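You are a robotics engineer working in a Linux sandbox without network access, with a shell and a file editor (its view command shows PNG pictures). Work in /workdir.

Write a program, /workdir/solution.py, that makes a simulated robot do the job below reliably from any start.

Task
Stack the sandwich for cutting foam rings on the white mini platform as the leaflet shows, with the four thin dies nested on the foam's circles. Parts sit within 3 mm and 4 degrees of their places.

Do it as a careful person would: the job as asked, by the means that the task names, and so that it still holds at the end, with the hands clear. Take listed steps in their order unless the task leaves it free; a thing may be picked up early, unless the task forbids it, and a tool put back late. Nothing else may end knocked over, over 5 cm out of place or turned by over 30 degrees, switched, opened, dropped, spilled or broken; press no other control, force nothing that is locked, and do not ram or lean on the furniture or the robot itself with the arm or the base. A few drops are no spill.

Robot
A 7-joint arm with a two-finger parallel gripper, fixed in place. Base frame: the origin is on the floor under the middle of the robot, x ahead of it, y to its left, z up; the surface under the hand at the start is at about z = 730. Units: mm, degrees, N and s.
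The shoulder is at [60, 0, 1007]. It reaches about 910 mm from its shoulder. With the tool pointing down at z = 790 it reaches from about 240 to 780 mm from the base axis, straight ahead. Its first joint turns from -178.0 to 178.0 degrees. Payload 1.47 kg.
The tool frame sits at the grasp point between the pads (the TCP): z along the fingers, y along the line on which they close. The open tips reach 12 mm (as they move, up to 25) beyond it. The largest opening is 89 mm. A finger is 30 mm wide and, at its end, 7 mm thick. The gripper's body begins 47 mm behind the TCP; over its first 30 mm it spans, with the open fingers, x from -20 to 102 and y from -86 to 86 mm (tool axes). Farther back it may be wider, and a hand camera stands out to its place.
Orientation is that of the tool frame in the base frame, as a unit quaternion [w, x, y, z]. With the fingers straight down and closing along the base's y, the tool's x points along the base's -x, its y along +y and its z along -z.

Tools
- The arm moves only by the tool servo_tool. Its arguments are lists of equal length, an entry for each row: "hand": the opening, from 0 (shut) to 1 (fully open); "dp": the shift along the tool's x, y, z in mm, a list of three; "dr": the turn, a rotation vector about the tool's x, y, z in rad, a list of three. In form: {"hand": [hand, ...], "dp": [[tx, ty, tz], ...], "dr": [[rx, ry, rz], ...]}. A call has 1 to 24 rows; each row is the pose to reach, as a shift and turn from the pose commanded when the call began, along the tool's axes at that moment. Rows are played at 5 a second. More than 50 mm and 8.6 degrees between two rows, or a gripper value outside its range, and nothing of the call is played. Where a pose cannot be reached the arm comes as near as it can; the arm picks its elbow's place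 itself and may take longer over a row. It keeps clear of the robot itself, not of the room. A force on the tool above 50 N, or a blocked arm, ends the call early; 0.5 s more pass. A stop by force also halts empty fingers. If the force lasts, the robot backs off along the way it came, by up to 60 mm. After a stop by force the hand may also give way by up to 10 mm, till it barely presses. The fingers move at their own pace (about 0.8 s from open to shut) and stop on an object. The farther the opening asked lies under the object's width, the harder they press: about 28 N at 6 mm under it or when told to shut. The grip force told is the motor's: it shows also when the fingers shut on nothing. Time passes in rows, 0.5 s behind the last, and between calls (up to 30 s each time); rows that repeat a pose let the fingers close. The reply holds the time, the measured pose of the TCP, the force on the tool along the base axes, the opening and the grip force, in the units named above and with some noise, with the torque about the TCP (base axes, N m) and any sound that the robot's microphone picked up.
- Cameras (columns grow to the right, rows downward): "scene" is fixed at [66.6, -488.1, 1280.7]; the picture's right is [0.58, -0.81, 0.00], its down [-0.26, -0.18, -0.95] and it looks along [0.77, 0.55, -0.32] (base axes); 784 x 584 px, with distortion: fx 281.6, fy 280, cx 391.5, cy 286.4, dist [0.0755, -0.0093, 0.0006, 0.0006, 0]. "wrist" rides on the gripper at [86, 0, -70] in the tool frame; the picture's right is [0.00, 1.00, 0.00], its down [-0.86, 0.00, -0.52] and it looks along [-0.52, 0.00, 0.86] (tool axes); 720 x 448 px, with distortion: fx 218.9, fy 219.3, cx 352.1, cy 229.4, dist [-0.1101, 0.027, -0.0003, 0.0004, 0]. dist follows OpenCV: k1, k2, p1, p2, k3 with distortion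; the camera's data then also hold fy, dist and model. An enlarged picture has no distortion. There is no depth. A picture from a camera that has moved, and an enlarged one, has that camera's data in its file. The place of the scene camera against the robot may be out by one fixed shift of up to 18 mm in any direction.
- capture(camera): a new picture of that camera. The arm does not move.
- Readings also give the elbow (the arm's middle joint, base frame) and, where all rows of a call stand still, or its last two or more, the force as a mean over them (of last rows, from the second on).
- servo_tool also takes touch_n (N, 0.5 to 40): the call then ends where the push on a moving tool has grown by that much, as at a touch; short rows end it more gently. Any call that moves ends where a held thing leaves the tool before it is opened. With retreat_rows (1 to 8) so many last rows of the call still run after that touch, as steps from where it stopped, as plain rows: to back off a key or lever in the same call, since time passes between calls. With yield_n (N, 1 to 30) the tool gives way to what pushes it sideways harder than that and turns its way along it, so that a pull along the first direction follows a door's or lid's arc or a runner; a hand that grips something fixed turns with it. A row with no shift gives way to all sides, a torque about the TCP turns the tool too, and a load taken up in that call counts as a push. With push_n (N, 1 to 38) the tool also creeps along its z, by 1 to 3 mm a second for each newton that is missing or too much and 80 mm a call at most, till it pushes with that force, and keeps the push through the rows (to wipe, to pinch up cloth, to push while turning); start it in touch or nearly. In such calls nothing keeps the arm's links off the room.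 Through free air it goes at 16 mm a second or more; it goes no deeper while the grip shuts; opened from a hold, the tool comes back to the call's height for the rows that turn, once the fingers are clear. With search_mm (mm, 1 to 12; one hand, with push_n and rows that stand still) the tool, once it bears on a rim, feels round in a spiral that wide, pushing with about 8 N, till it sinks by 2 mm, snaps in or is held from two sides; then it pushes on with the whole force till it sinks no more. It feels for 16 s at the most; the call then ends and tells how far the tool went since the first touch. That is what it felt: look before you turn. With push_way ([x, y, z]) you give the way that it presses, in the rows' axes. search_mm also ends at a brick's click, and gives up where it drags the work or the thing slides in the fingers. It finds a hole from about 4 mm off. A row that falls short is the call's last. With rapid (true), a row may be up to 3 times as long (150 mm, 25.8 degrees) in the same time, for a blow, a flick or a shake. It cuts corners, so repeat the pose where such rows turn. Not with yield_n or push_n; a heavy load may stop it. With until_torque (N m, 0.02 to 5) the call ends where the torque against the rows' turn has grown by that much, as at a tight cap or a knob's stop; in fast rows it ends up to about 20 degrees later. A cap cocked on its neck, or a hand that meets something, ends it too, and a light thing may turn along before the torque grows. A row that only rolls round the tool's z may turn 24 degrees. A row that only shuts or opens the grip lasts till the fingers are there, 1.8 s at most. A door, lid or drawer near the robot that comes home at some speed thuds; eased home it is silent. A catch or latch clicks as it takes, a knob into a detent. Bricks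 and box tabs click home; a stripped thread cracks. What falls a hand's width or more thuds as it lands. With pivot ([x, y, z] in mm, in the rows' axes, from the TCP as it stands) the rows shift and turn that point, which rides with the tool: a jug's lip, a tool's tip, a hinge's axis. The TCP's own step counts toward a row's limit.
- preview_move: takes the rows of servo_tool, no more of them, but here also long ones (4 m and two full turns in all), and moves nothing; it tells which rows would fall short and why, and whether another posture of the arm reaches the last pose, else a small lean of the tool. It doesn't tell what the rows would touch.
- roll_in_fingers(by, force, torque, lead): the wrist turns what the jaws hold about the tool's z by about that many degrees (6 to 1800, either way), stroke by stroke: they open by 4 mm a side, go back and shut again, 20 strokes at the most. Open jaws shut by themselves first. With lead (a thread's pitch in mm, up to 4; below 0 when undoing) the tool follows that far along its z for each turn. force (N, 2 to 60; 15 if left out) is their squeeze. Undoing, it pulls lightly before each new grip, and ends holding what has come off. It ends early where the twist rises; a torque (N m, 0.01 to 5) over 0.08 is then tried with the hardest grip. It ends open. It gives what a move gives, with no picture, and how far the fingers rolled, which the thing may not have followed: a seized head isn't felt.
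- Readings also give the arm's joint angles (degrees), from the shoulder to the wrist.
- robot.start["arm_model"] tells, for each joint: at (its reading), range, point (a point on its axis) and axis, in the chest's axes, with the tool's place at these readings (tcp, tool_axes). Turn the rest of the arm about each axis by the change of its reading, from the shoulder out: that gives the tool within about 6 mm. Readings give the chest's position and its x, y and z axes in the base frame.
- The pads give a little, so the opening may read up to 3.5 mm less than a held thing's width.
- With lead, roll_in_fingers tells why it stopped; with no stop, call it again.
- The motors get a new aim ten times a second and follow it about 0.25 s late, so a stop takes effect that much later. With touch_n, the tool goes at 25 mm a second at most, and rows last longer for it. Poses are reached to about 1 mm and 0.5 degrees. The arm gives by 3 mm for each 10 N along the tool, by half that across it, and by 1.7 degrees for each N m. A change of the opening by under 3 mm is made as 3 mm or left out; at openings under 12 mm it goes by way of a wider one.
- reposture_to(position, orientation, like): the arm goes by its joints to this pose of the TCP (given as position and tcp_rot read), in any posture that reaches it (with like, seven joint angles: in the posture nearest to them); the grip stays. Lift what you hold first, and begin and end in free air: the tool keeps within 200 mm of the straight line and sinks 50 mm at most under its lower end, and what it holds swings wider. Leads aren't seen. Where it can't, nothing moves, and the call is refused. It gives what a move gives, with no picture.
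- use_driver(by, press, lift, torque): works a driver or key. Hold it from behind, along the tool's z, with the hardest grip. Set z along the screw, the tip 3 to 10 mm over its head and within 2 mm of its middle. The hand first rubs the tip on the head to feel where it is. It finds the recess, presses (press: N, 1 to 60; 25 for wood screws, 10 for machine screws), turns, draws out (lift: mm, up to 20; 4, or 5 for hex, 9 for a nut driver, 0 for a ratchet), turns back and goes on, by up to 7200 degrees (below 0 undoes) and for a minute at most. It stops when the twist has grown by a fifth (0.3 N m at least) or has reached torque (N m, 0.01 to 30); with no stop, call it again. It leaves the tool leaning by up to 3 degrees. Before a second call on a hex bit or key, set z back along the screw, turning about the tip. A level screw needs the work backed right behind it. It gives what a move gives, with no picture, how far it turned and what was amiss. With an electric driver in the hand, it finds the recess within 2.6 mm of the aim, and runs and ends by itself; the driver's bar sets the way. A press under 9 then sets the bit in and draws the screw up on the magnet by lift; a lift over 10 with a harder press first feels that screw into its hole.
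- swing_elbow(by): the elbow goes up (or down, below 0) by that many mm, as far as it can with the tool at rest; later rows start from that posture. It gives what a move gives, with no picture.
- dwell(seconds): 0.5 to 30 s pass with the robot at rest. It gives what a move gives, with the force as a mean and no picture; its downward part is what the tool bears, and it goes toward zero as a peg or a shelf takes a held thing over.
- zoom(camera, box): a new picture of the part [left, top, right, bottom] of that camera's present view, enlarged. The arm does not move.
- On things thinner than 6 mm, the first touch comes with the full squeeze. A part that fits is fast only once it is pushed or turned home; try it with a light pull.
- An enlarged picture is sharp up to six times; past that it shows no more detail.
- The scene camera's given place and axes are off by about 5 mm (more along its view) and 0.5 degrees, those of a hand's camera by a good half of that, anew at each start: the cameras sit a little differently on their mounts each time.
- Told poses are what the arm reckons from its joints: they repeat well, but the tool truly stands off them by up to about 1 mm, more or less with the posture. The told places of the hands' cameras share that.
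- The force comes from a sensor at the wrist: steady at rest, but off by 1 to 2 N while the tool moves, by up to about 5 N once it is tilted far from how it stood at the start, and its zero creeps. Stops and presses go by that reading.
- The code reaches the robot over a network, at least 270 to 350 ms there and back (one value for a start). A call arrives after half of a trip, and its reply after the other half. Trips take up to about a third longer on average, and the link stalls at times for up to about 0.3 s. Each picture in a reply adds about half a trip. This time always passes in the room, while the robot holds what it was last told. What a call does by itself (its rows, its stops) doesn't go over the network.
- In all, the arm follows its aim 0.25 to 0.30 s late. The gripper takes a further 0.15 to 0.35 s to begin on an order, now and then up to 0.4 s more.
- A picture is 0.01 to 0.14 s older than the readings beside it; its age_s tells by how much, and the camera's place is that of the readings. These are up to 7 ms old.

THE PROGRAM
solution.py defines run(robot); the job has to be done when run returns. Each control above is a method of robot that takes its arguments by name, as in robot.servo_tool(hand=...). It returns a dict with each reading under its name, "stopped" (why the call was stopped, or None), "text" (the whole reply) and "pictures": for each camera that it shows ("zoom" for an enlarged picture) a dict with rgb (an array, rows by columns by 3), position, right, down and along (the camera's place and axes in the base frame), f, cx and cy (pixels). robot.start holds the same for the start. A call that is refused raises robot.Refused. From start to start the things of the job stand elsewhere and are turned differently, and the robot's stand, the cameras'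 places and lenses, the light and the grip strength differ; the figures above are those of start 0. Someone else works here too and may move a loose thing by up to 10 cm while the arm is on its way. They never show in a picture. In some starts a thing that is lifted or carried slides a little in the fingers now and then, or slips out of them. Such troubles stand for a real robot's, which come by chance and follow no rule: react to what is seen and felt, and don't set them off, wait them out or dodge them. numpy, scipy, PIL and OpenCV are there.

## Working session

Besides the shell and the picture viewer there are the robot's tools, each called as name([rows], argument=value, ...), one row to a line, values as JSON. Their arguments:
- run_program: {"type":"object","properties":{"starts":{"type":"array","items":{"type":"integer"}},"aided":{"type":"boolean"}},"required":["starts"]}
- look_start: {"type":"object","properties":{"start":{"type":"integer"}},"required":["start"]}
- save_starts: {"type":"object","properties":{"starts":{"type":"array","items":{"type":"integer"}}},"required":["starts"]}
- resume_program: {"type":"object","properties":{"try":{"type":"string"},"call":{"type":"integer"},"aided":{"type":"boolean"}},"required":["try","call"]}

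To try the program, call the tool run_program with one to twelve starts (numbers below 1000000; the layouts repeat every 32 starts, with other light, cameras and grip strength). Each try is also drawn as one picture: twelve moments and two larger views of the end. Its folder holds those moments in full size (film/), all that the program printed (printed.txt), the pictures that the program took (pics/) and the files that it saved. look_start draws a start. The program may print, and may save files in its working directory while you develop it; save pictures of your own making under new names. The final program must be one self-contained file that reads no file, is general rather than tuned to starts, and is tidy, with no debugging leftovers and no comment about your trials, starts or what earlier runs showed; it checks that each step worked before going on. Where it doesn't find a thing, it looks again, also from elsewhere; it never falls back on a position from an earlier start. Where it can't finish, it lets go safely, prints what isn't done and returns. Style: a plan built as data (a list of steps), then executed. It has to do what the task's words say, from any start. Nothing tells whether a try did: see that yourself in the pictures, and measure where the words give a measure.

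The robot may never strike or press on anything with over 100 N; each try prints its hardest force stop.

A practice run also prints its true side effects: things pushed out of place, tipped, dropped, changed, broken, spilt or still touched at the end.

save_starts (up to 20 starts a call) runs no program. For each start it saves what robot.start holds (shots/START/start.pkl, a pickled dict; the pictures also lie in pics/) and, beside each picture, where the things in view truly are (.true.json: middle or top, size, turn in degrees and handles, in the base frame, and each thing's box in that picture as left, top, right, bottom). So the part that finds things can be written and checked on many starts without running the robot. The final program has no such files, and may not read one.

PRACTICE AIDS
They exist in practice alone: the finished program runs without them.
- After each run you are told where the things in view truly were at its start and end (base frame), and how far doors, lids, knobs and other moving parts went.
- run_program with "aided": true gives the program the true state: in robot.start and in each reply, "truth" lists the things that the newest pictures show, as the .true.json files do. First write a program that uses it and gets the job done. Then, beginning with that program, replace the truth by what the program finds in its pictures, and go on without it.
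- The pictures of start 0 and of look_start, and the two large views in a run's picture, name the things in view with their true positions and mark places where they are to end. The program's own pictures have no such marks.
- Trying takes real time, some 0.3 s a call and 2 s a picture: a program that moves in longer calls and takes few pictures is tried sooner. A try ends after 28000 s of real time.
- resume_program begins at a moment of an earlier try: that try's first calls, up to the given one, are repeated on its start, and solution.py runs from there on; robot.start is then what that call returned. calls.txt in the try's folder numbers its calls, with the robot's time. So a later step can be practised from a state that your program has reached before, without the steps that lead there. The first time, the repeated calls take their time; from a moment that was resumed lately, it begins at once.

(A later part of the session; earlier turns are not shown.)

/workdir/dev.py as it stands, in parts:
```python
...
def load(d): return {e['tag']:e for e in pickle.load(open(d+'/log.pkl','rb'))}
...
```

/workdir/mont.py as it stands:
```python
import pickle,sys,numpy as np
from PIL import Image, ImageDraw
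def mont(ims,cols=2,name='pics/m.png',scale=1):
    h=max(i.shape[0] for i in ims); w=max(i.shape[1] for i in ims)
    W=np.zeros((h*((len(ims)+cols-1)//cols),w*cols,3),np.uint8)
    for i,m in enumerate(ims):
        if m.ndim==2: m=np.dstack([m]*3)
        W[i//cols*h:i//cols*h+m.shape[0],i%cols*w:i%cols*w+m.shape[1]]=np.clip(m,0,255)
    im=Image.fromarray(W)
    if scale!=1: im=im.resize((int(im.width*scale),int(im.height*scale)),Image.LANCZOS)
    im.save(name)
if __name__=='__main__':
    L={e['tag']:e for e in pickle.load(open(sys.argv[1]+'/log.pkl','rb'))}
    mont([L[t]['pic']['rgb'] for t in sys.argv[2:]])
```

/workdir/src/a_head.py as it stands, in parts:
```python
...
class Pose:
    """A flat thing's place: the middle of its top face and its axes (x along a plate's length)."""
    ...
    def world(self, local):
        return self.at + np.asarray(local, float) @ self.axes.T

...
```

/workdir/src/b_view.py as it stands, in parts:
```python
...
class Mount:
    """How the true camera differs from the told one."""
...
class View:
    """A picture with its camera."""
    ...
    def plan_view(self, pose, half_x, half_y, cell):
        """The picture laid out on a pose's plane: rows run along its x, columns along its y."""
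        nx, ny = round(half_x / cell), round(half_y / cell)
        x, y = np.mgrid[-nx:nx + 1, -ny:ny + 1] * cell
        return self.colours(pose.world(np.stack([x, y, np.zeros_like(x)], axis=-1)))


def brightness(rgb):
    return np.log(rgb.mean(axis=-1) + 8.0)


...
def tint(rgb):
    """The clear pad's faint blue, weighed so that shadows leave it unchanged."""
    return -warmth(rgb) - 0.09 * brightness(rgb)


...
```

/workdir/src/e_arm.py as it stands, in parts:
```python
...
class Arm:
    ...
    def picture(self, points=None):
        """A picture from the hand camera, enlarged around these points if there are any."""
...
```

```bash
cd /workdir && cut -c1-190 runs/013_start14/out.txt | sed -n '25,230p'; ls runs/013_start14/pics | head -5
```

```text
candidates  #13 clear -> []
candidates  #14 clear -> [[0.33 <566.6 -21.9 z759.4 y-0.1 t0.0>] [0.30 <566.6 -32.9 z759.4 y-0.1 t0.0>] [0.25 <569.5 -263.9 z759.4 y5.9 t0.0>]]
candidates  #15 clear -> [[0.35 <564.6 -22.2 z759.4 y-0.1 t0.0>] [0.32 <563.6 -12.2 z759.4 y-0.1 t0.0>] [0.29 <562.6 -2.2 z759.4 y-0.1 t0.0>]]
> inspect  white <592.5 -147.9 z757.4 y-0.1 t0.0>
  candidates  #17 white -> [[0.99 <591.5 -145.9 z757.4 y-0.1 t0.0>] [0.47 <606.3 -144.2 z757.4 y2.9 t0.0>]]
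  fit_part #17 white <591.5 -145.9 z757.4 y-0.1 t0.0> -> [0.90 <592.6 -145.0 z758.2 y-0.0 t0.1>] TRUE<592.0 -145.0 z757.0 y0.0 t0.0>t0
inspect -> <592.6 -145.0 z758.2 y-0.0 t0.1>
> add  black
  > inspect  black <-0.2 -124.9 z757.4 y-0.0 t0.0>
    candidates  #19 black -> [[0.79 <0.8 -124.9 z757.4 y-0.0 t0.0>] [0.38 <-10.2 -124.9 z748.4 y-0.0 t0.0>] [0.28 <11.8 -124.9 z757.4 y-0.0 t0.0>]]
    fit_part #19 black <0.8 -124.9 z757.4 y-0.0 t0.0> -> [0.96 <-0.1 -124.6 z757.2 y0.0 t0.1>] TRUE<-0.6 -125.0 z757.0 y0.0 t0.0>t0
  inspect -> <-0.1 -124.6 z757.2 y0.0 t0.1>
  > pick  black <-0.1 -124.6 z757.2 y0.0 t0.1>
    feel_down  742.43 -> 747.53
    set_jaws  57.00 -> None w=58.1 f=2.0 tip=750.1 t=44.2
  pick -> True
  > lay_plate  black
    fit_held #25 black <-0.4 -124.9 z793.9 y-0.1 t0.1> -> [0.60 <0.0 -125.0 z793.5 y-0.1 t0.6>] TRUE<-0.6 -125.0 z794.0 y0.0 t0.0>t0
    fit_held #28 black <0.3 -0.0 z779.2 y-0.0 t0.6> -> [0.63 <0.1 -0.4 z779.5 y-0.1 t1.4>] TRUE<-0.6 0.0 z779.0 y0.0 t0.0>t0
    feel_down  756.43 -> 756.35
    set_jaws  68.00 -> None w=67.6 f=0.0 tip=758.7 t=56.2
  lay_plate -> True
  > plate_sits  black
    fit_part #33 black <0.0 0.0 z758.4 y0.0 t0.0> -> [0.77 <-0.7 -0.2 z758.0 y-0.2 t0.4>] TRUE<-0.6 0.0 z758.0 y0.0 t0.0>t0
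  plate_sits -> True
> add  green
  > inspect  green <-0.0 223.8 z759.4 y-0.0 t0.0>
    candidates  #35 green -> [[0.98 <-1.0 225.8 z759.4 y-0.0 t0.0>] [0.32 <14.0 225.8 z759.4 y-0.0 t0.0>] [0.27 <-1.6 238.7 z759.4 y6.0 t0.0>]]
    fit_part #35 green <-1.0 225.8 z759.4 y-0.0 t0.0> -> [1.00 <-0.3 224.9 z760.1 y0.0 t0.0>] TRUE<-0.7 225.0 z759.0 y0.0 t0.0>t0
  inspect -> <-0.3 224.9 z760.1 y0.0 t0.0>
  > pick  green <-0.3 224.9 z760.1 y0.0 t0.0>
    feel_down  742.43 -> 747.32
    set_jaws  56.00 -> None w=58.1 f=18.5 tip=752.9 t=73.1
  pick -> True
  > lay_plate  green
    fit_held #41 green <-0.6 225.4 z795.0 y0.0 t0.0> -> [0.95 <2.0 225.1 z795.1 y-0.1 t0.7>] TRUE<-0.7 225.0 z794.0 y0.0 t0.0>t0
    fit_held #44 green <-0.2 0.3 z778.9 y-0.1 t0.7> -> [0.98 <-1.8 0.1 z778.0 y0.0 t1.2>] TRUE<-2.6 0.0 z777.0 y0.0 t0.0>t1
    fit_held #46 green <-0.4 0.1 z778.4 y0.0 t1.2> -> [1.00 <-0.2 0.1 z778.4 y0.1 t1.4>] TRUE<-1.6 0.0 z777.5 y0.0 t0.0>t1
    feel_down  757.43 -> 757.85
    set_jaws  68.00 -> None w=68.0 f=0.1 tip=760.1 t=87.3
  lay_plate -> True
  > plate_sits  green
    fit_part #51 green <0.0 0.0 z761.4 y0.0 t0.0> -> [0.89 <-0.2 0.4 z762.1 y0.1 t0.1>] TRUE<-1.6 0.0 z761.0 y0.0 t0.0>t0
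  plate_sits -> True
> add  foam
  > inspect  foam <-0.3 -224.6 z758.4 y-0.0 t0.0>
    candidates  #53 foam -> [[1.00 <-0.3 -224.6 z758.4 y-0.0 t0.0>] [0.40 <-16.3 -223.5 z758.4 y-0.0 t0.0>] [0.32 <14.7 -224.6 z758.4 y-0.0 t0.0>]]
    fit_part #53 foam <-0.3 -224.6 z758.4 y-0.0 t0.0> -> [1.00 <0.4 -224.9 z759.1 y-0.0 t0.0>] TRUE<-0.5 -225.0 z758.0 y0.0 t0.0>t0
  inspect -> <0.4 -224.9 z759.1 y-0.0 t0.0>
  > pick  foam <0.4 -224.9 z759.1 y-0.0 t0.0>
    feel_down  742.43 -> 747.40
    set_jaws  54.00 -> None w=58.1 f=13.6 tip=751.5 t=104.1
  pick -> True
  > lay_plate  foam
    fit_held #59 foam <-0.2 -224.9 z795.4 y-0.0 t0.0> -> [0.91 <-0.9 -225.1 z794.9 y-0.7 t0.0>] TRUE<-1.5 -225.0 z794.0 y-1.0 t0.0>t0
    fit_held #62 foam <0.4 -0.3 z779.6 y-0.7 t0.0> -> [0.97 <1.0 -0.2 z779.4 y-0.7 t0.2>] TRUE<-0.6 0.0 z779.0 y-1.0 t0.0>t0
    fit_held #64 foam <0.8 -0.2 z779.4 y-0.7 t0.2> -> [0.97 <1.0 -0.1 z779.5 y-0.7 t0.1>] TRUE<-0.6 0.0 z779.0 y-1.0 t0.0>t0
    fit_held #66 foam <-0.3 1.1 z779.7 y-0.7 t0.1> -> [0.95 <-0.3 0.5 z780.1 y-0.8 t0.2>] TRUE<-1.6 1.0 z779.0 y-1.0 t0.0>t0
    feel_down  760.43 -> 761.62
    set_jaws  68.00 -> None w=68.0 f=0.0 tip=762.2 t=120.0
  lay_plate -> True
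  > plate_sits  foam
    fit_part #71 foam <0.0 0.0 z763.4 y0.0 t0.0> -> [0.96 <-0.4 0.4 z764.0 y-0.2 t0.0>] TRUE<-0.6 1.0 z763.0 y0.0 t0.0>t0
    fit_print #72 <0.0 0.0 z763.4 y0.0 t0.0> [tiny small medium] -> [1.00 <-1.0 0.4 z763.0 y-0.0 t0.0>]
  plate_sits -> True
> add  tiny
  > inspect  tiny <37.6 -315.6 z757.4 y-0.0 t0.0>
    candidates  #74 tiny -> [[1.00 <37.6 -314.6 z757.4 y-0.0 t0.0>]]
    fit_part #74 tiny <37.6 -314.6 z757.4 y-0.0 t0.0> -> [1.00 <37.8 -315.0 z757.6 y-0.0 t0.1>] TRUE<37.5 -314.9 z757.0 y0.0 t0.0>t0
  inspect -> <37.8 -315.0 z757.6 y-0.0 t0.1>
  > pick  tiny <37.8 -315.0 z757.6 y-0.0 t0.1>
    feel_down  742.43 -> 747.38
    set_jaws  17.00 -> None w=18.6 f=17.5 tip=750.4 t=137.1
  pick -> True
  > nest_die  tiny
    fit_held #80 tiny <37.8 -314.8 z794.3 y0.1 t0.0> -> [1.00 <37.7 -315.0 z794.5 y0.1 t0.2>] TRUE<37.5 -314.9 z794.0 y0.0 t0.0>t0
    feel_down  760.43 -> 763.04
    fit_print #85 <-1.0 0.4 z763.0 y-0.0 t0.0> [tiny small medium] -> [0.48 <-1.1 0.5 z762.9 y0.0 t0.0>]
    fit_held #85 tiny <-0.2 0.8 z772.4 y-0.0 t0.2> -> [1.00 <0.2 0.8 z772.6 y-0.0 t0.1>] TRUE<-0.6 1.0 z772.0 y0.0 t0.0>t0
    fit_print #87 <-1.0 0.4 z763.0 y-0.0 t0.0> [tiny small medium] -> [0.52 <-1.2 0.4 z763.2 y0.0 t0.0>]
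    fit_held #87 tiny <-1.0 0.5 z772.7 y-0.0 t0.1> -> [1.00 <-1.0 0.4 z772.9 y-0.0 t0.2>] TRUE<-1.6 1.0 z772.0 y0.0 t0.0>t0
    set_jaws  29.00 -> None w=28.9 f=0.1 tip=765.4 t=154.5
  nest_die -> True
  > die_sits  tiny
    fit_print #91 <-1.0 0.4 z763.0 y-0.0 t0.0> [small medium large] -> [1.00 <-1.1 0.1 z763.3 y-0.0 t0.0>]
    fit_part #91 tiny <-1.1 0.1 z764.7 y-0.0 t0.0> -> [1.00 <-1.3 0.2 z764.5 y-0.0 t0.1>] TRUE<-1.6 1.0 z764.0 y0.0 t0.0>t0
  die_sits -> [True <-1.2 0.5 z764.2 y-0.0 t0.1>]
> add  small
  > inspect  small <-37.0 314.8 z757.4 y-0.0 t0.0>
    candidates  #93 small -> [[1.00 <-38.0 314.8 z757.4 y-0.0 t0.0>]]
    fit_part #93 small <-38.0 314.8 z757.4 y-0.0 t0.0> -> [1.00 <-37.8 315.0 z757.5 y-0.0 t0.1>] TRUE<-37.8 315.0 z757.0 y0.0 t0.0>t0
  inspect -> <-37.8 315.0 z757.5 y-0.0 t0.1>
  > pick  small <-37.8 315.0 z757.5 y-0.0 t0.1>
    feel_down  742.43 -> 747.53
    set_jaws  28.00 -> None w=30.0 f=18.6 tip=750.8 t=171.2
  pick -> True
  > nest_die  small
    fit_held #99 small <-38.1 314.3 z794.4 y-0.0 t0.0> -> [0.98 <-37.6 314.1 z794.9 y-0.0 t0.1>] TRUE<-37.8 314.0 z794.0 y0.0 t0.0>t0
    feel_down  760.43 -> 763.18
    fit_print #104 <-1.0 0.4 z763.0 y-0.0 t0.0> [small medium large] -> [0.56 <-1.0 0.4 z763.3 y-0.0 t0.0>]
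    fit_held #104 small <-0.1 0.2 z771.3 y-0.0 t0.1> -> [0.88 <-0.4 0.1 z771.8 y-0.0 t0.1>] TRUE<-0.6 0.0 z771.0 y-3.0 t0.0>t0
    fit_print #106 <-1.0 0.4 z763.0 y-0.0 t0.0> [small medium large] -> [0.59 <-0.8 0.4 z763.2 y-0.0 t0.0>]
    fit_held #106 small <-1.6 -0.2 z771.7 y-0.0 t0.1> -> [0.91 <-1.2 -0.1 z771.8 y-0.0 t0.1>] TRUE<-1.6 0.0 z771.0 y-3.0 t0.0>t0
    fit_print #108 <-1.0 0.4 z763.0 y-0.0 t0.0> [small medium large] -> [0.61 <-1.1 0.4 z763.5 y-0.0 t0.0>]
    fit_held #108 small <-0.3 1.2 z771.9 y0.1 t0.1> -> [0.90 <-1.0 1.1 z771.7 y0.1 t0.4>] TRUE<-0.6 1.0 z771.0 y-3.0 t0.0>t0
    fit_print #110 <-1.0 0.4 z763.0 y-0.0 t0.0> [small medium large] -> [0.58 <-1.1 0.5 z763.4 y-0.0 t0.0>]
    fit_held #110 small <-1.7 -0.2 z771.7 y-0.0 t0.4> -> [0.92 <-1.5 0.0 z771.9 y-0.0 t0.1>] TRUE<-1.6 0.0 z771.0 y-3.0 t0.0>t0
    set_jaws  40.00 -> None w=39.9 f=0.1 tip=766.0 t=190.6
  nest_die -> True
  > die_sits  small
    fit_print #114 <-1.0 0.4 z763.0 y-0.0 t0.0> [medium large] -> [1.00 <-1.2 0.5 z763.2 y-0.0 t0.0>]
    fit_part #114 small <-1.2 0.5 z764.6 y-0.0 t0.0> -> [1.00 <-1.6 -0.1 z764.5 y-0.0 t0.2>] TRUE<-1.6 0.0 z764.0 y-3.0 t0.0>t0
  die_sits -> [True <-1.4 -0.1 z764.4 y-0.0 t0.2>]
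> add  medium
  > inspect  medium <-37.4 -315.5 z757.4 y-0.0 t0.0>
    candidates  #116 medium -> [[1.00 <-37.4 -314.5 z757.4 y-0.0 t0.0>]]
    fit_part #116 medium <-37.4 -314.5 z757.4 y-0.0 t0.0> -> [1.00 <-37.1 -314.9 z757.8 y-0.0 t0.1>] TRUE<-37.5 -315.0 z757.0 y0.0 t0.0>t0
  inspect -> <-37.1 -314.9 z757.8 y-0.0 t0.1>
  > pick  medium <-37.1 -314.9 z757.8 y-0.0 t0.1>
    feel_down  742.43 -> 747.35
    set_jaws  39.00 -> None w=40.7 f=18.0 tip=750.8 t=208.1
  pick -> True
  > nest_die  medium
    fit_held #122 medium <-38.2 -314.3 z794.8 y-0.1 t0.1> -> [0.99 <-37.5 -314.4 z795.0 y-0.1 t0.1>] TRUE<-37.5 -314.0 z794.0 y0.0 t0.0>t0
    feel_down  760.43 -> 763.25
    fit_print #127 <-1.0 0.4 z763.0 y-0.0 t0.0> [medium large] -> [0.63 <-1.0 0.4 z763.3 y-0.0 t0.0>]
    fit_held #127 medium <-0.6 0.7 z771.4 y-0.0 t0.1> -> [0.86 <-1.0 0.6 z771.5 y-0.0 t0.2>] TRUE<-1.6 1.0 z771.0 y0.0 t0.0>t0
    fit_print #129 <-1.0 0.4 z763.0 y-0.0 t0.0> [medium large] -> [0.60 <-1.0 0.4 z763.2 y-0.0 t0.0>]
    fit_held #129 medium <-1.0 0.6 z771.5 y-0.0 t0.2> -> [0.86 <-1.0 0.6 z771.4 y-0.0 t0.2>] TRUE<-1.6 1.0 z770.5 y0.0 t0.0>t0
    set_jaws  51.00 -> None w=51.3 f=0.1 tip=765.6 t=223.6
  nest_die -> True
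  > die_sits  medium
    fit_print #133 <-1.0 0.4 z763.0 y-0.0 t0.0> [large] -> [1.00 <-0.8 0.5 z763.5 y-0.0 t0.0>]
    fit_part #133 medium <-0.8 0.5 z764.9 y-0.0 t0.0> -> [1.00 <-0.8 -0.5 z764.7 y-0.0 t0.1>] TRUE<-0.6 -1.0 z764.0 y0.0 t0.0>t0
  die_sits -> [True <-1.0 -0.6 z764.2 y-0.0 t0.1>]
> add  large
  > inspect  large <38.0 314.8 z757.4 y-0.0 t0.0>
    candidates  #135 large -> [[1.00 <37.0 314.8 z757.4 y-0.0 t0.0>]]
    fit_part #135 large <37.0 314.8 z757.4 y-0.0 t0.0> -> [1.00 <37.2 315.3 z757.8 y-0.0 t0.1>] TRUE<37.2 315.1 z757.0 y0.0 t0.0>t0
  inspect -> <37.2 315.3 z757.8 y-0.0 t0.1>
  > pick  large <37.2 315.3 z757.8 y-0.0 t0.1>
    feel_down  742.43 -> 747.54
    set_jaws  50.00 -> None w=52.1 f=17.7 tip=750.7 t=241.0
  pick -> True
  > nest_die  large
    fit_held #141 large <37.3 314.7 z794.2 y-0.0 t0.0> -> [0.98 <38.0 314.4 z794.5 y-0.0 t0.2>] TRUE<37.2 315.1 z793.5 y0.0 t0.0>t0
    feel_down  760.43 -> 763.35
    fit_print #146 <-1.0 0.4 z763.0 y-0.0 t0.0> [large] -> [0.79 <-0.4 0.2 z763.4 y-0.0 t0.0>]
    fit_held #146 large <-0.5 0.3 z771.8 y-0.0 t0.2> -> [0.88 <-0.9 0.1 z771.3 y-0.0 t0.4>] TRUE<-0.6 0.0 z770.5 y0.0 t0.0>t0
    fit_print #148 <-1.0 0.4 z763.0 y-0.0 t0.0> [large] -> [0.77 <-0.5 0.2 z763.3 y-0.0 t0.0>]
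    fit_held #148 large <-0.9 0.0 z771.3 y-0.0 t0.4> -> [0.88 <-0.8 0.1 z771.3 y-0.0 t0.2>] TRUE<-0.6 0.0 z770.5 y0.0 t0.0>t0
    fit_print #150 <-1.0 0.4 z763.0 y-0.0 t0.0> [large] -> [0.74 <-0.4 0.1 z763.4 y-0.0 t0.0>]
    fit_held #150 large <-0.4 -0.9 z771.3 y-0.0 t0.2> -> [0.86 <-0.6 -1.0 z771.2 y-0.0 t0.4>] TRUE<-0.6 -1.0 z770.5 y0.0 t0.0>t0
    fit_print #152 <-1.0 0.4 z763.0 y-0.0 t0.0> [large] -> [0.77 <-0.3 0.2 z763.4 y-0.0 t0.0>]
    fit_held #152 large <-0.9 -0.1 z771.2 y-0.0 t0.4> -> [0.89 <-0.6 0.1 z771.5 y-0.0 t0.3>] TRUE<-0.6 0.0 z770.5 y0.0 t0.0>t0
    set_jaws  62.00 -> None w=61.9 f=0.2 tip=766.2 t=261.1
  nest_die -> True
  > die_sits  large
    fit_print #156 <-1.0 0.4 z763.0 y-0.0 t0.0> [] -> [1.00 <-0.7 0.1 z763.0 y-0.0 t0.0>]
    fit_part #156 large <-0.7 0.1 z764.4 y-0.0 t0.0> -> [1.00 <-1.0 -0.0 z764.5 y-0.0 t0.1>] TRUE<-0.6 0.0 z764.0 y0.0 t0.0>t0
  die_sits -> [True <-1.4 0.3 z764.5 y-0.0 t0.1>]
> add  clear
  > inspect  clear <-28.1 122.8 z759.4 y-0.0 t0.0>
    candidates  #158 clear -> [[0.61 <-26.9 125.7 z759.4 y-3.0 t0.0>] [0.36 <-43.1 124.8 z759.4 y-0.0 t0.0>] [0.34 <-14.1 124.8 z759.4 y-0.0 t0.0>]]
    fit_part #158 clear <-26.9 125.7 z759.4 y-3.0 t0.0> -> [0.52 <-29.4 125.6 z758.0 y0.0 t0.1>] TRUE<-0.7 125.0 z759.0 y0.0 t0.0>t0
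  inspect -> <-29.4 125.6 z758.0 y0.0 t0.1>
  > pick  clear <-29.4 125.6 z758.0 y0.0 t0.1>
    feel_down  742.43 -> 747.40
    set_jaws  56.00 -> None w=58.1 f=17.7 tip=751.3 t=277.8
  pick -> True
  > lay_plate  clear
    fit_held #164 clear <-29.6 125.7 z794.5 y0.0 t0.1> -> [0.57 <-23.1 125.5 z794.7 y-0.1 t2.3>] TRUE<-0.7 125.0 z795.0 y0.0 t0.0>t0
    feel_down  762.43 -> 765.12
    set_jaws  68.00 -> None w=68.0 f=0.0 tip=767.2 t=289.7
  lay_plate -> True
  > plate_sits  clear
    > cover_sits  #172
      feel_down  764.93 -> 769.98
    cover_sits -> False
  plate_sits -> False
  > inspect  clear <-29.4 125.6 z758.0 y0.0 t0.1>
    candidates  #177 clear -> [[0.43 <-27.1 112.7 z750.4 y6.0 t0.1>] [0.36 <-29.5 124.6 z750.4 y-3.0 t0.1>] [0.35 <-28.8 137.5 z750.4 y-3.0 t0.1>]]
    fit_part #177 clear <-27.1 112.7 z750.4 y6.0 t0.1> -> [0.12 <-28.9 109.1 z750.0 y5.0 t0.2>] TRUE<23.4 0.1 z770.0 y0.0 t0.0>t4
    candidates  #179 clear -> [[0.35 <-27.4 112.3 z750.4 y8.0 t0.2>] [0.35 <-29.6 126.1 z750.4 y-1.0 t0.2>] [0.31 <-27.8 101.1 z750.4 y8.0 t0.2>]]
    fit_part #179 clear <-27.4 112.3 z750.4 y8.0 t0.2> -> [0.32 <-27.6 105.6 z750.1 y-0.1 t0.3>] TRUE<23.4 0.1 z770.0 y0.0 t0.0>t4
  inspect -> <-27.6 105.6 z750.1 y-0.1 t0.3>
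  > pick  clear <-27.6 105.6 z750.1 y-0.1 t0.3>
    feel_down  742.43 -> 756.07
  pick -> False
  > inspect  clear <-27.6 105.6 z750.1 y-0.1 t0.3>
    candidates  #184 clear -> [[0.34 <-28.4 120.6 z750.4 y2.9 t0.3>] [0.34 <-27.6 106.6 z750.4 y-0.1 t0.3>] [0.33 <-29.0 93.5 z750.4 y2.9 t0.3>]]
  candidates  #186 clear -> [[0.70 <-99.5 117.8 z759.4 y10.0 t0.0>] [0.65 <-55.8 -25.2 z759.4 y-85.0 t0.0>] [0.62 <-56.2 25.6 z759.4 y90.0 t0.0>]]
  > inspect  clear <-99.5 117.8 z759.4 y10.0 t0.0>
    candidates  #188 clear -> [[0.35 <-102.4 111.8 z750.4 y1.0 t0.0>] [0.34 <-105.1 129.0 z759.4 y-2.0 t0.0>] [0.18 <-101.5 99.6 z750.4 y16.0 t0.0>]]
  > inspect  clear <-55.8 -25.2 z759.4 y-85.0 t0.0>
    candidates  #190 clear -> [[0.38 <-59.9 -12.5 z759.4 y-85.0 t0.0>] [0.33 <-41.6 -11.1 z759.4 y-82.0 t0.0>] [0.24 <-72.8 -35.6 z759.4 y-76.0 t0.0>]]
    fit_part #190 clear <-59.9 -12.5 z759.4 y-85.0 t0.0> -> [0.25 <-57.3 -13.8 z761.0 y-87.0 t0.3>] TRUE<23.4 0.1 z770.0 y0.0 t0.0>t4
    candidates  #192 clear -> [[0.42 <-62.3 -4.8 z750.5 y-90.0 t0.3>] [0.36 <-42.3 -11.8 z759.4 y-90.0 t0.3>] [0.31 <-50.1 -4.1 z750.5 y-78.0 t0.3>]]
    fit_part #192 clear <-62.3 -4.8 z750.5 y-90.0 t0.3> -> [0.55 <-62.7 -0.2 z748.8 y89.9 t0.4>] TRUE<23.4 0.1 z770.0 y0.0 t0.0>t4
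    candidates  #195 clear -> [[0.16 <-63.3 10.7 z759.5 y-87.1 t0.4>] [0.16 <-60.8 -6.0 z750.4 y-81.1 t0.4>] [0.15 <-78.6 2.5 z750.5 y-78.1 t0.4>]]
  candidates  #197 clear -> [[0.67 <-102.0 -358.4 z750.4 y40.0 t0.0>] [0.55 <-94.1 -365.5 z750.4 y40.0 t0.0>] [0.55 <-88.8 -353.2 z759.4 y40.0 t0.0>]]
  > inspect  clear <-102.0 -358.4 z750.4 y40.0 t0.0>
    candidates  #199 clear -> [[0.17 <-91.2 -353.8 z750.4 y43.0 t0.0>] [0.14 <-95.8 -366.5 z750.4 y49.0 t0.0>] [0.12 <-104.5 -352.8 z750.4 y34.0 t0.0>]]
  > inspect  clear <-94.1 -365.5 z750.4 y40.0 t0.0>
    candidates  #201 clear -> [[0.19 <-88.5 -373.8 z750.4 y40.0 t0.0>] [0.18 <-89.6 -357.1 z750.4 y43.0 t0.0>] [0.15 <-105.2 -353.8 z750.4 y40.0 t0.0>]]
  candidates  #203 clear -> [[0.64 <-123.2 367.4 z759.4 y-10.0 t0.0>] [0.58 <-99.5 122.5 z759.4 y-10.0 t0.0>] [0.57 <-100.9 111.5 z759.4 y5.0 t0.0>]]
000_scene.json
000_scene.png
000_wrist.json
000_wrist.png
004_wrist.json
```

```bash
cd /workdir && cat >> dev.py <<'EOF'
from PIL import Image
def load2(d):
    D=pickle.load(open(d+'/log2.pkl','rb')); L={}
    fs=sorted(glob.glob(d+'/pics/*.png'))
    fs=[f for f in fs if not f.split('/')[-1].startswith('000_')]
    assert len(fs)==len(D['log']),(len(fs),len(D['log']))
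    for e,f in zip(D['log'],fs):
        e['file']=f; L[e['tag']]=e
    m=Mount(*D['mount'])
    def V(n):
        e=L[n]
        if 'rgb' not in e['pic']: e['pic']['rgb']=np.array(Image.open(e['file']).convert('RGB'))
        return View(e['pic'],m)
    return L,V,Pose(*D['board']),D['platform'] and Pose(*D['platform'])
EOF
python - <<'EOF'
from dev import *
L,V,B,P=load2('runs/013_start14')
print([(n,L[n]['file'][-14:]) for n in (14,15,158)])
mont([V(n).picture['rgb'] for n in (14,15,158,164,172,177)])
EOF
```

```text
[(14, 's/018_zoom.png'), (15, 's/019_zoom.png'), (158, 's/189_zoom.png')]
```

View /workdir/pics/m.png

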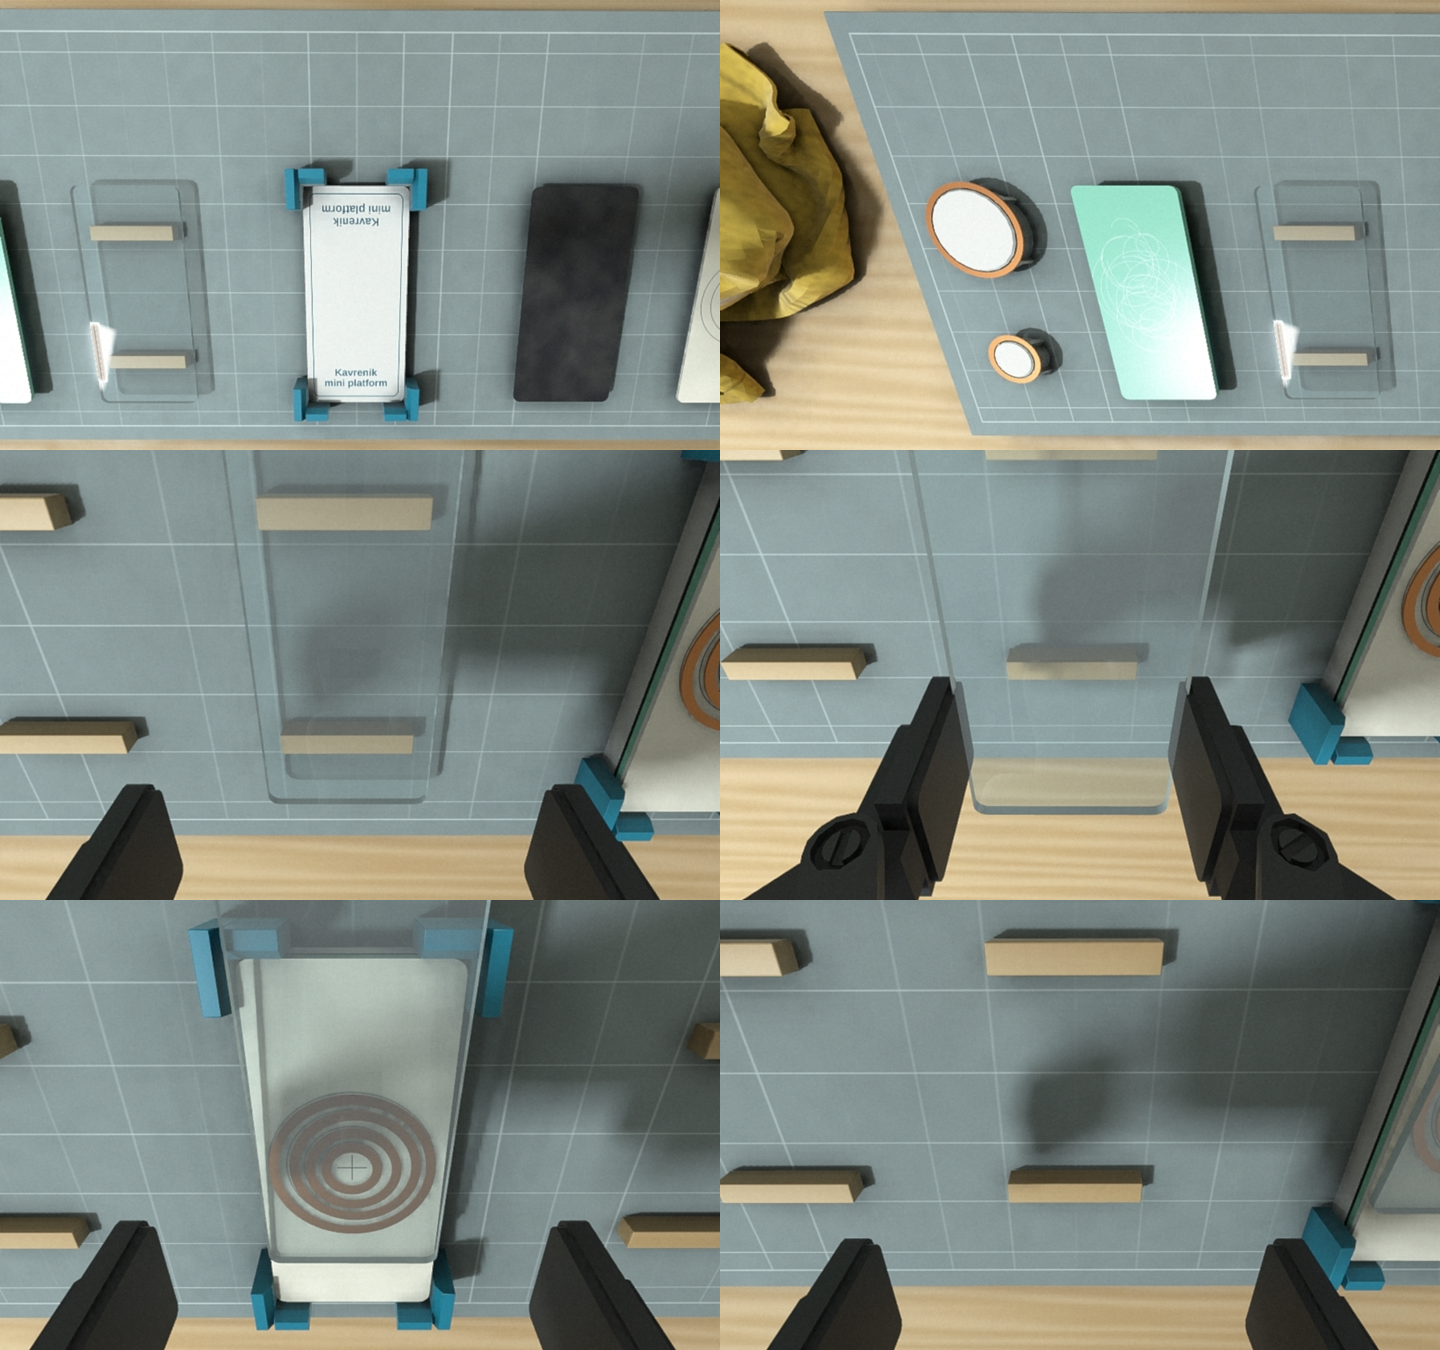

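```bash
cd /workdir && cat > t7.py <<'EOF'
from dev import *
L,V,B,P=load2('runs/013_start14')
def st(x,g): return np.nan_to_num(128+g*(x-np.nanmedian(x)))[::-1,::-1]
ims=[]
p=Pose(P.world([0,125,2]),P.axes)
for n in (L and [4,10,14,15,158,177]):
    rgb=V(n).plan_view(p,100,70,1/3); rgb=cv2.blur(rgb,(3,3))[::3,::3]
    t=tint(rgb)
    ims+=[np.nan_to_num(rgb)[::-1,::-1],st(t,2500),st(cv2.medianBlur(np.nan_to_num(t),5),2500),st(brightness(rgb),500)]
ims=[cv2.resize(i,None,fx=1.3,fy=1.3) for i in ims]
mont(ims,8)
EOF
python t7.py
```

```text
Traceback (most recent call last):
  File "/workdir/t7.py", line 7, in <module>
    rgb=V(n).plan_view(p,100,70,1/3); rgb=cv2.blur(rgb,(3,3))[::3,::3]
        ~^^^
  File "/workdir/dev.py", line 44, in V
    e=L[n]
      ~^^^
KeyError: 4
```

View /workdir/pics/m.png

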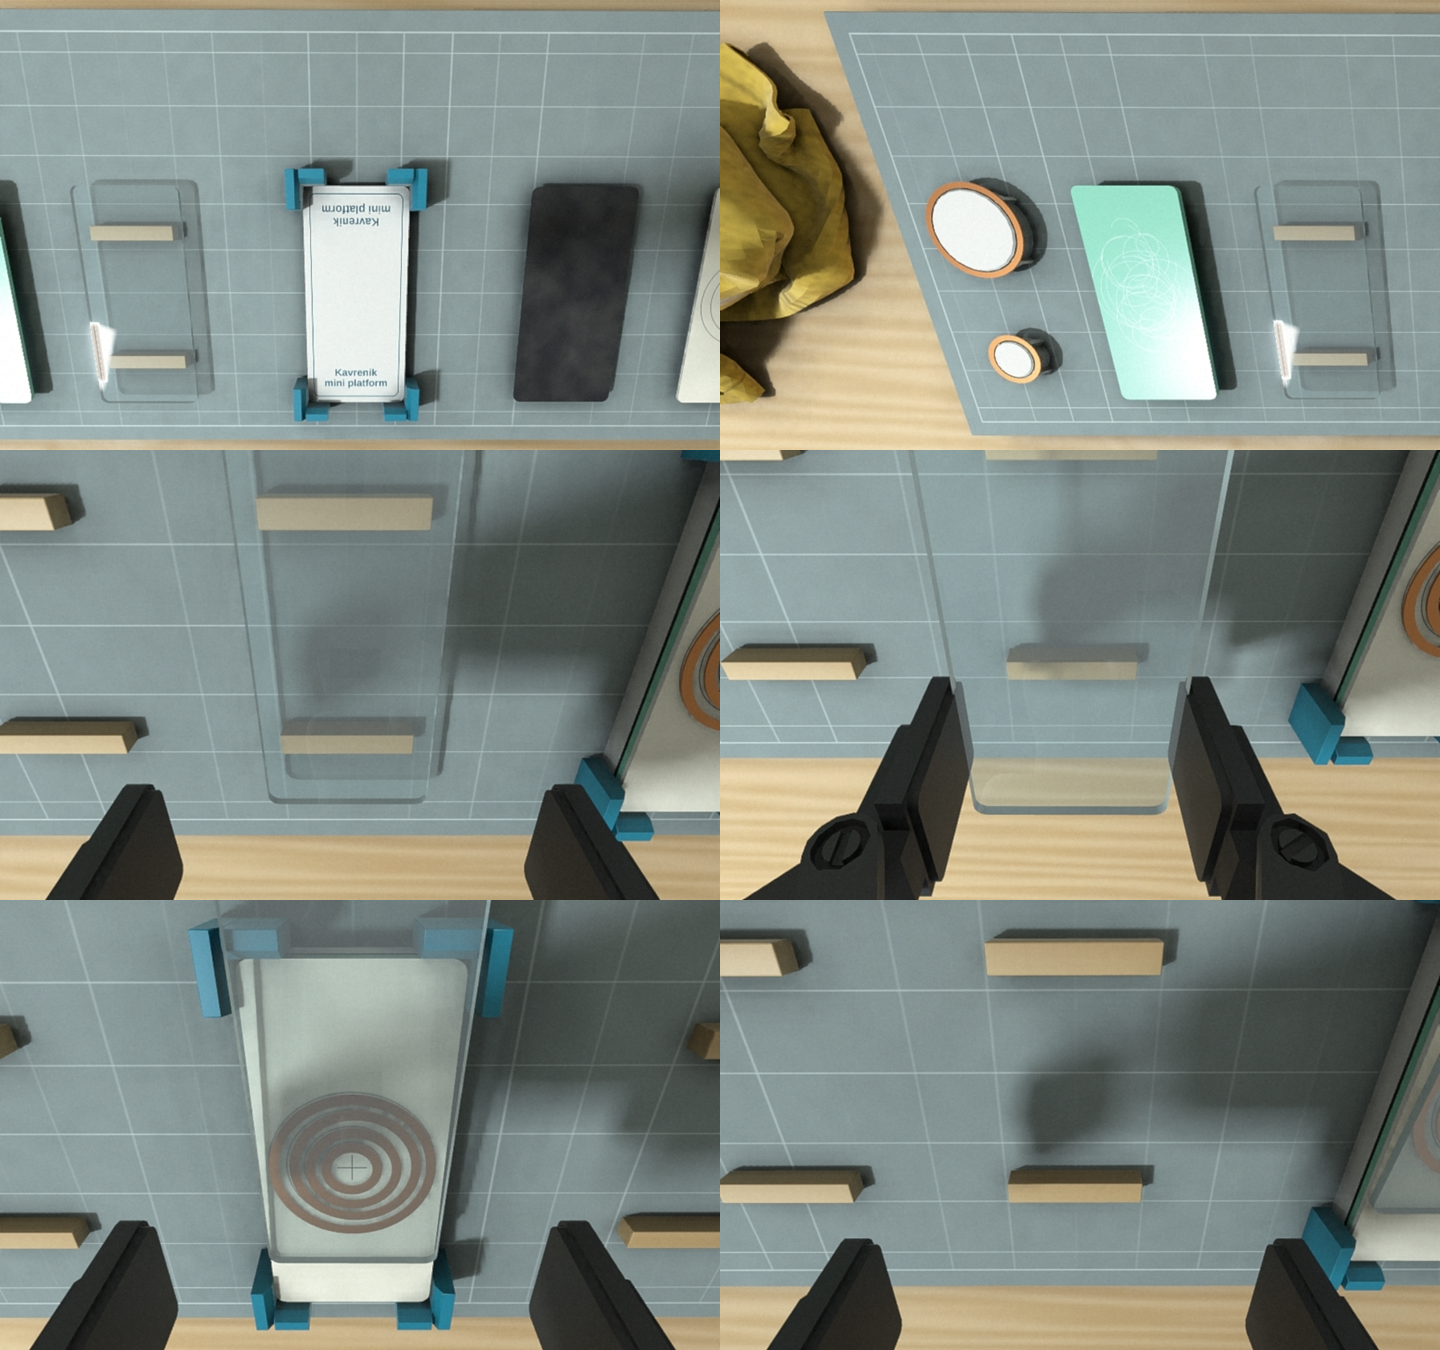

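```bash
cd /workdir && sed -i 's/for n in (L and \[4,10,14,15,158,177\])/for n in [9,11,14,15,158,177]/' t7.py && python t7.py
```

```text
/workdir/t7.py:3: RuntimeWarning: All-NaN slice encountered
  def st(x,g): return np.nan_to_num(128+g*(x-np.nanmedian(x)))[::-1,::-1]
```

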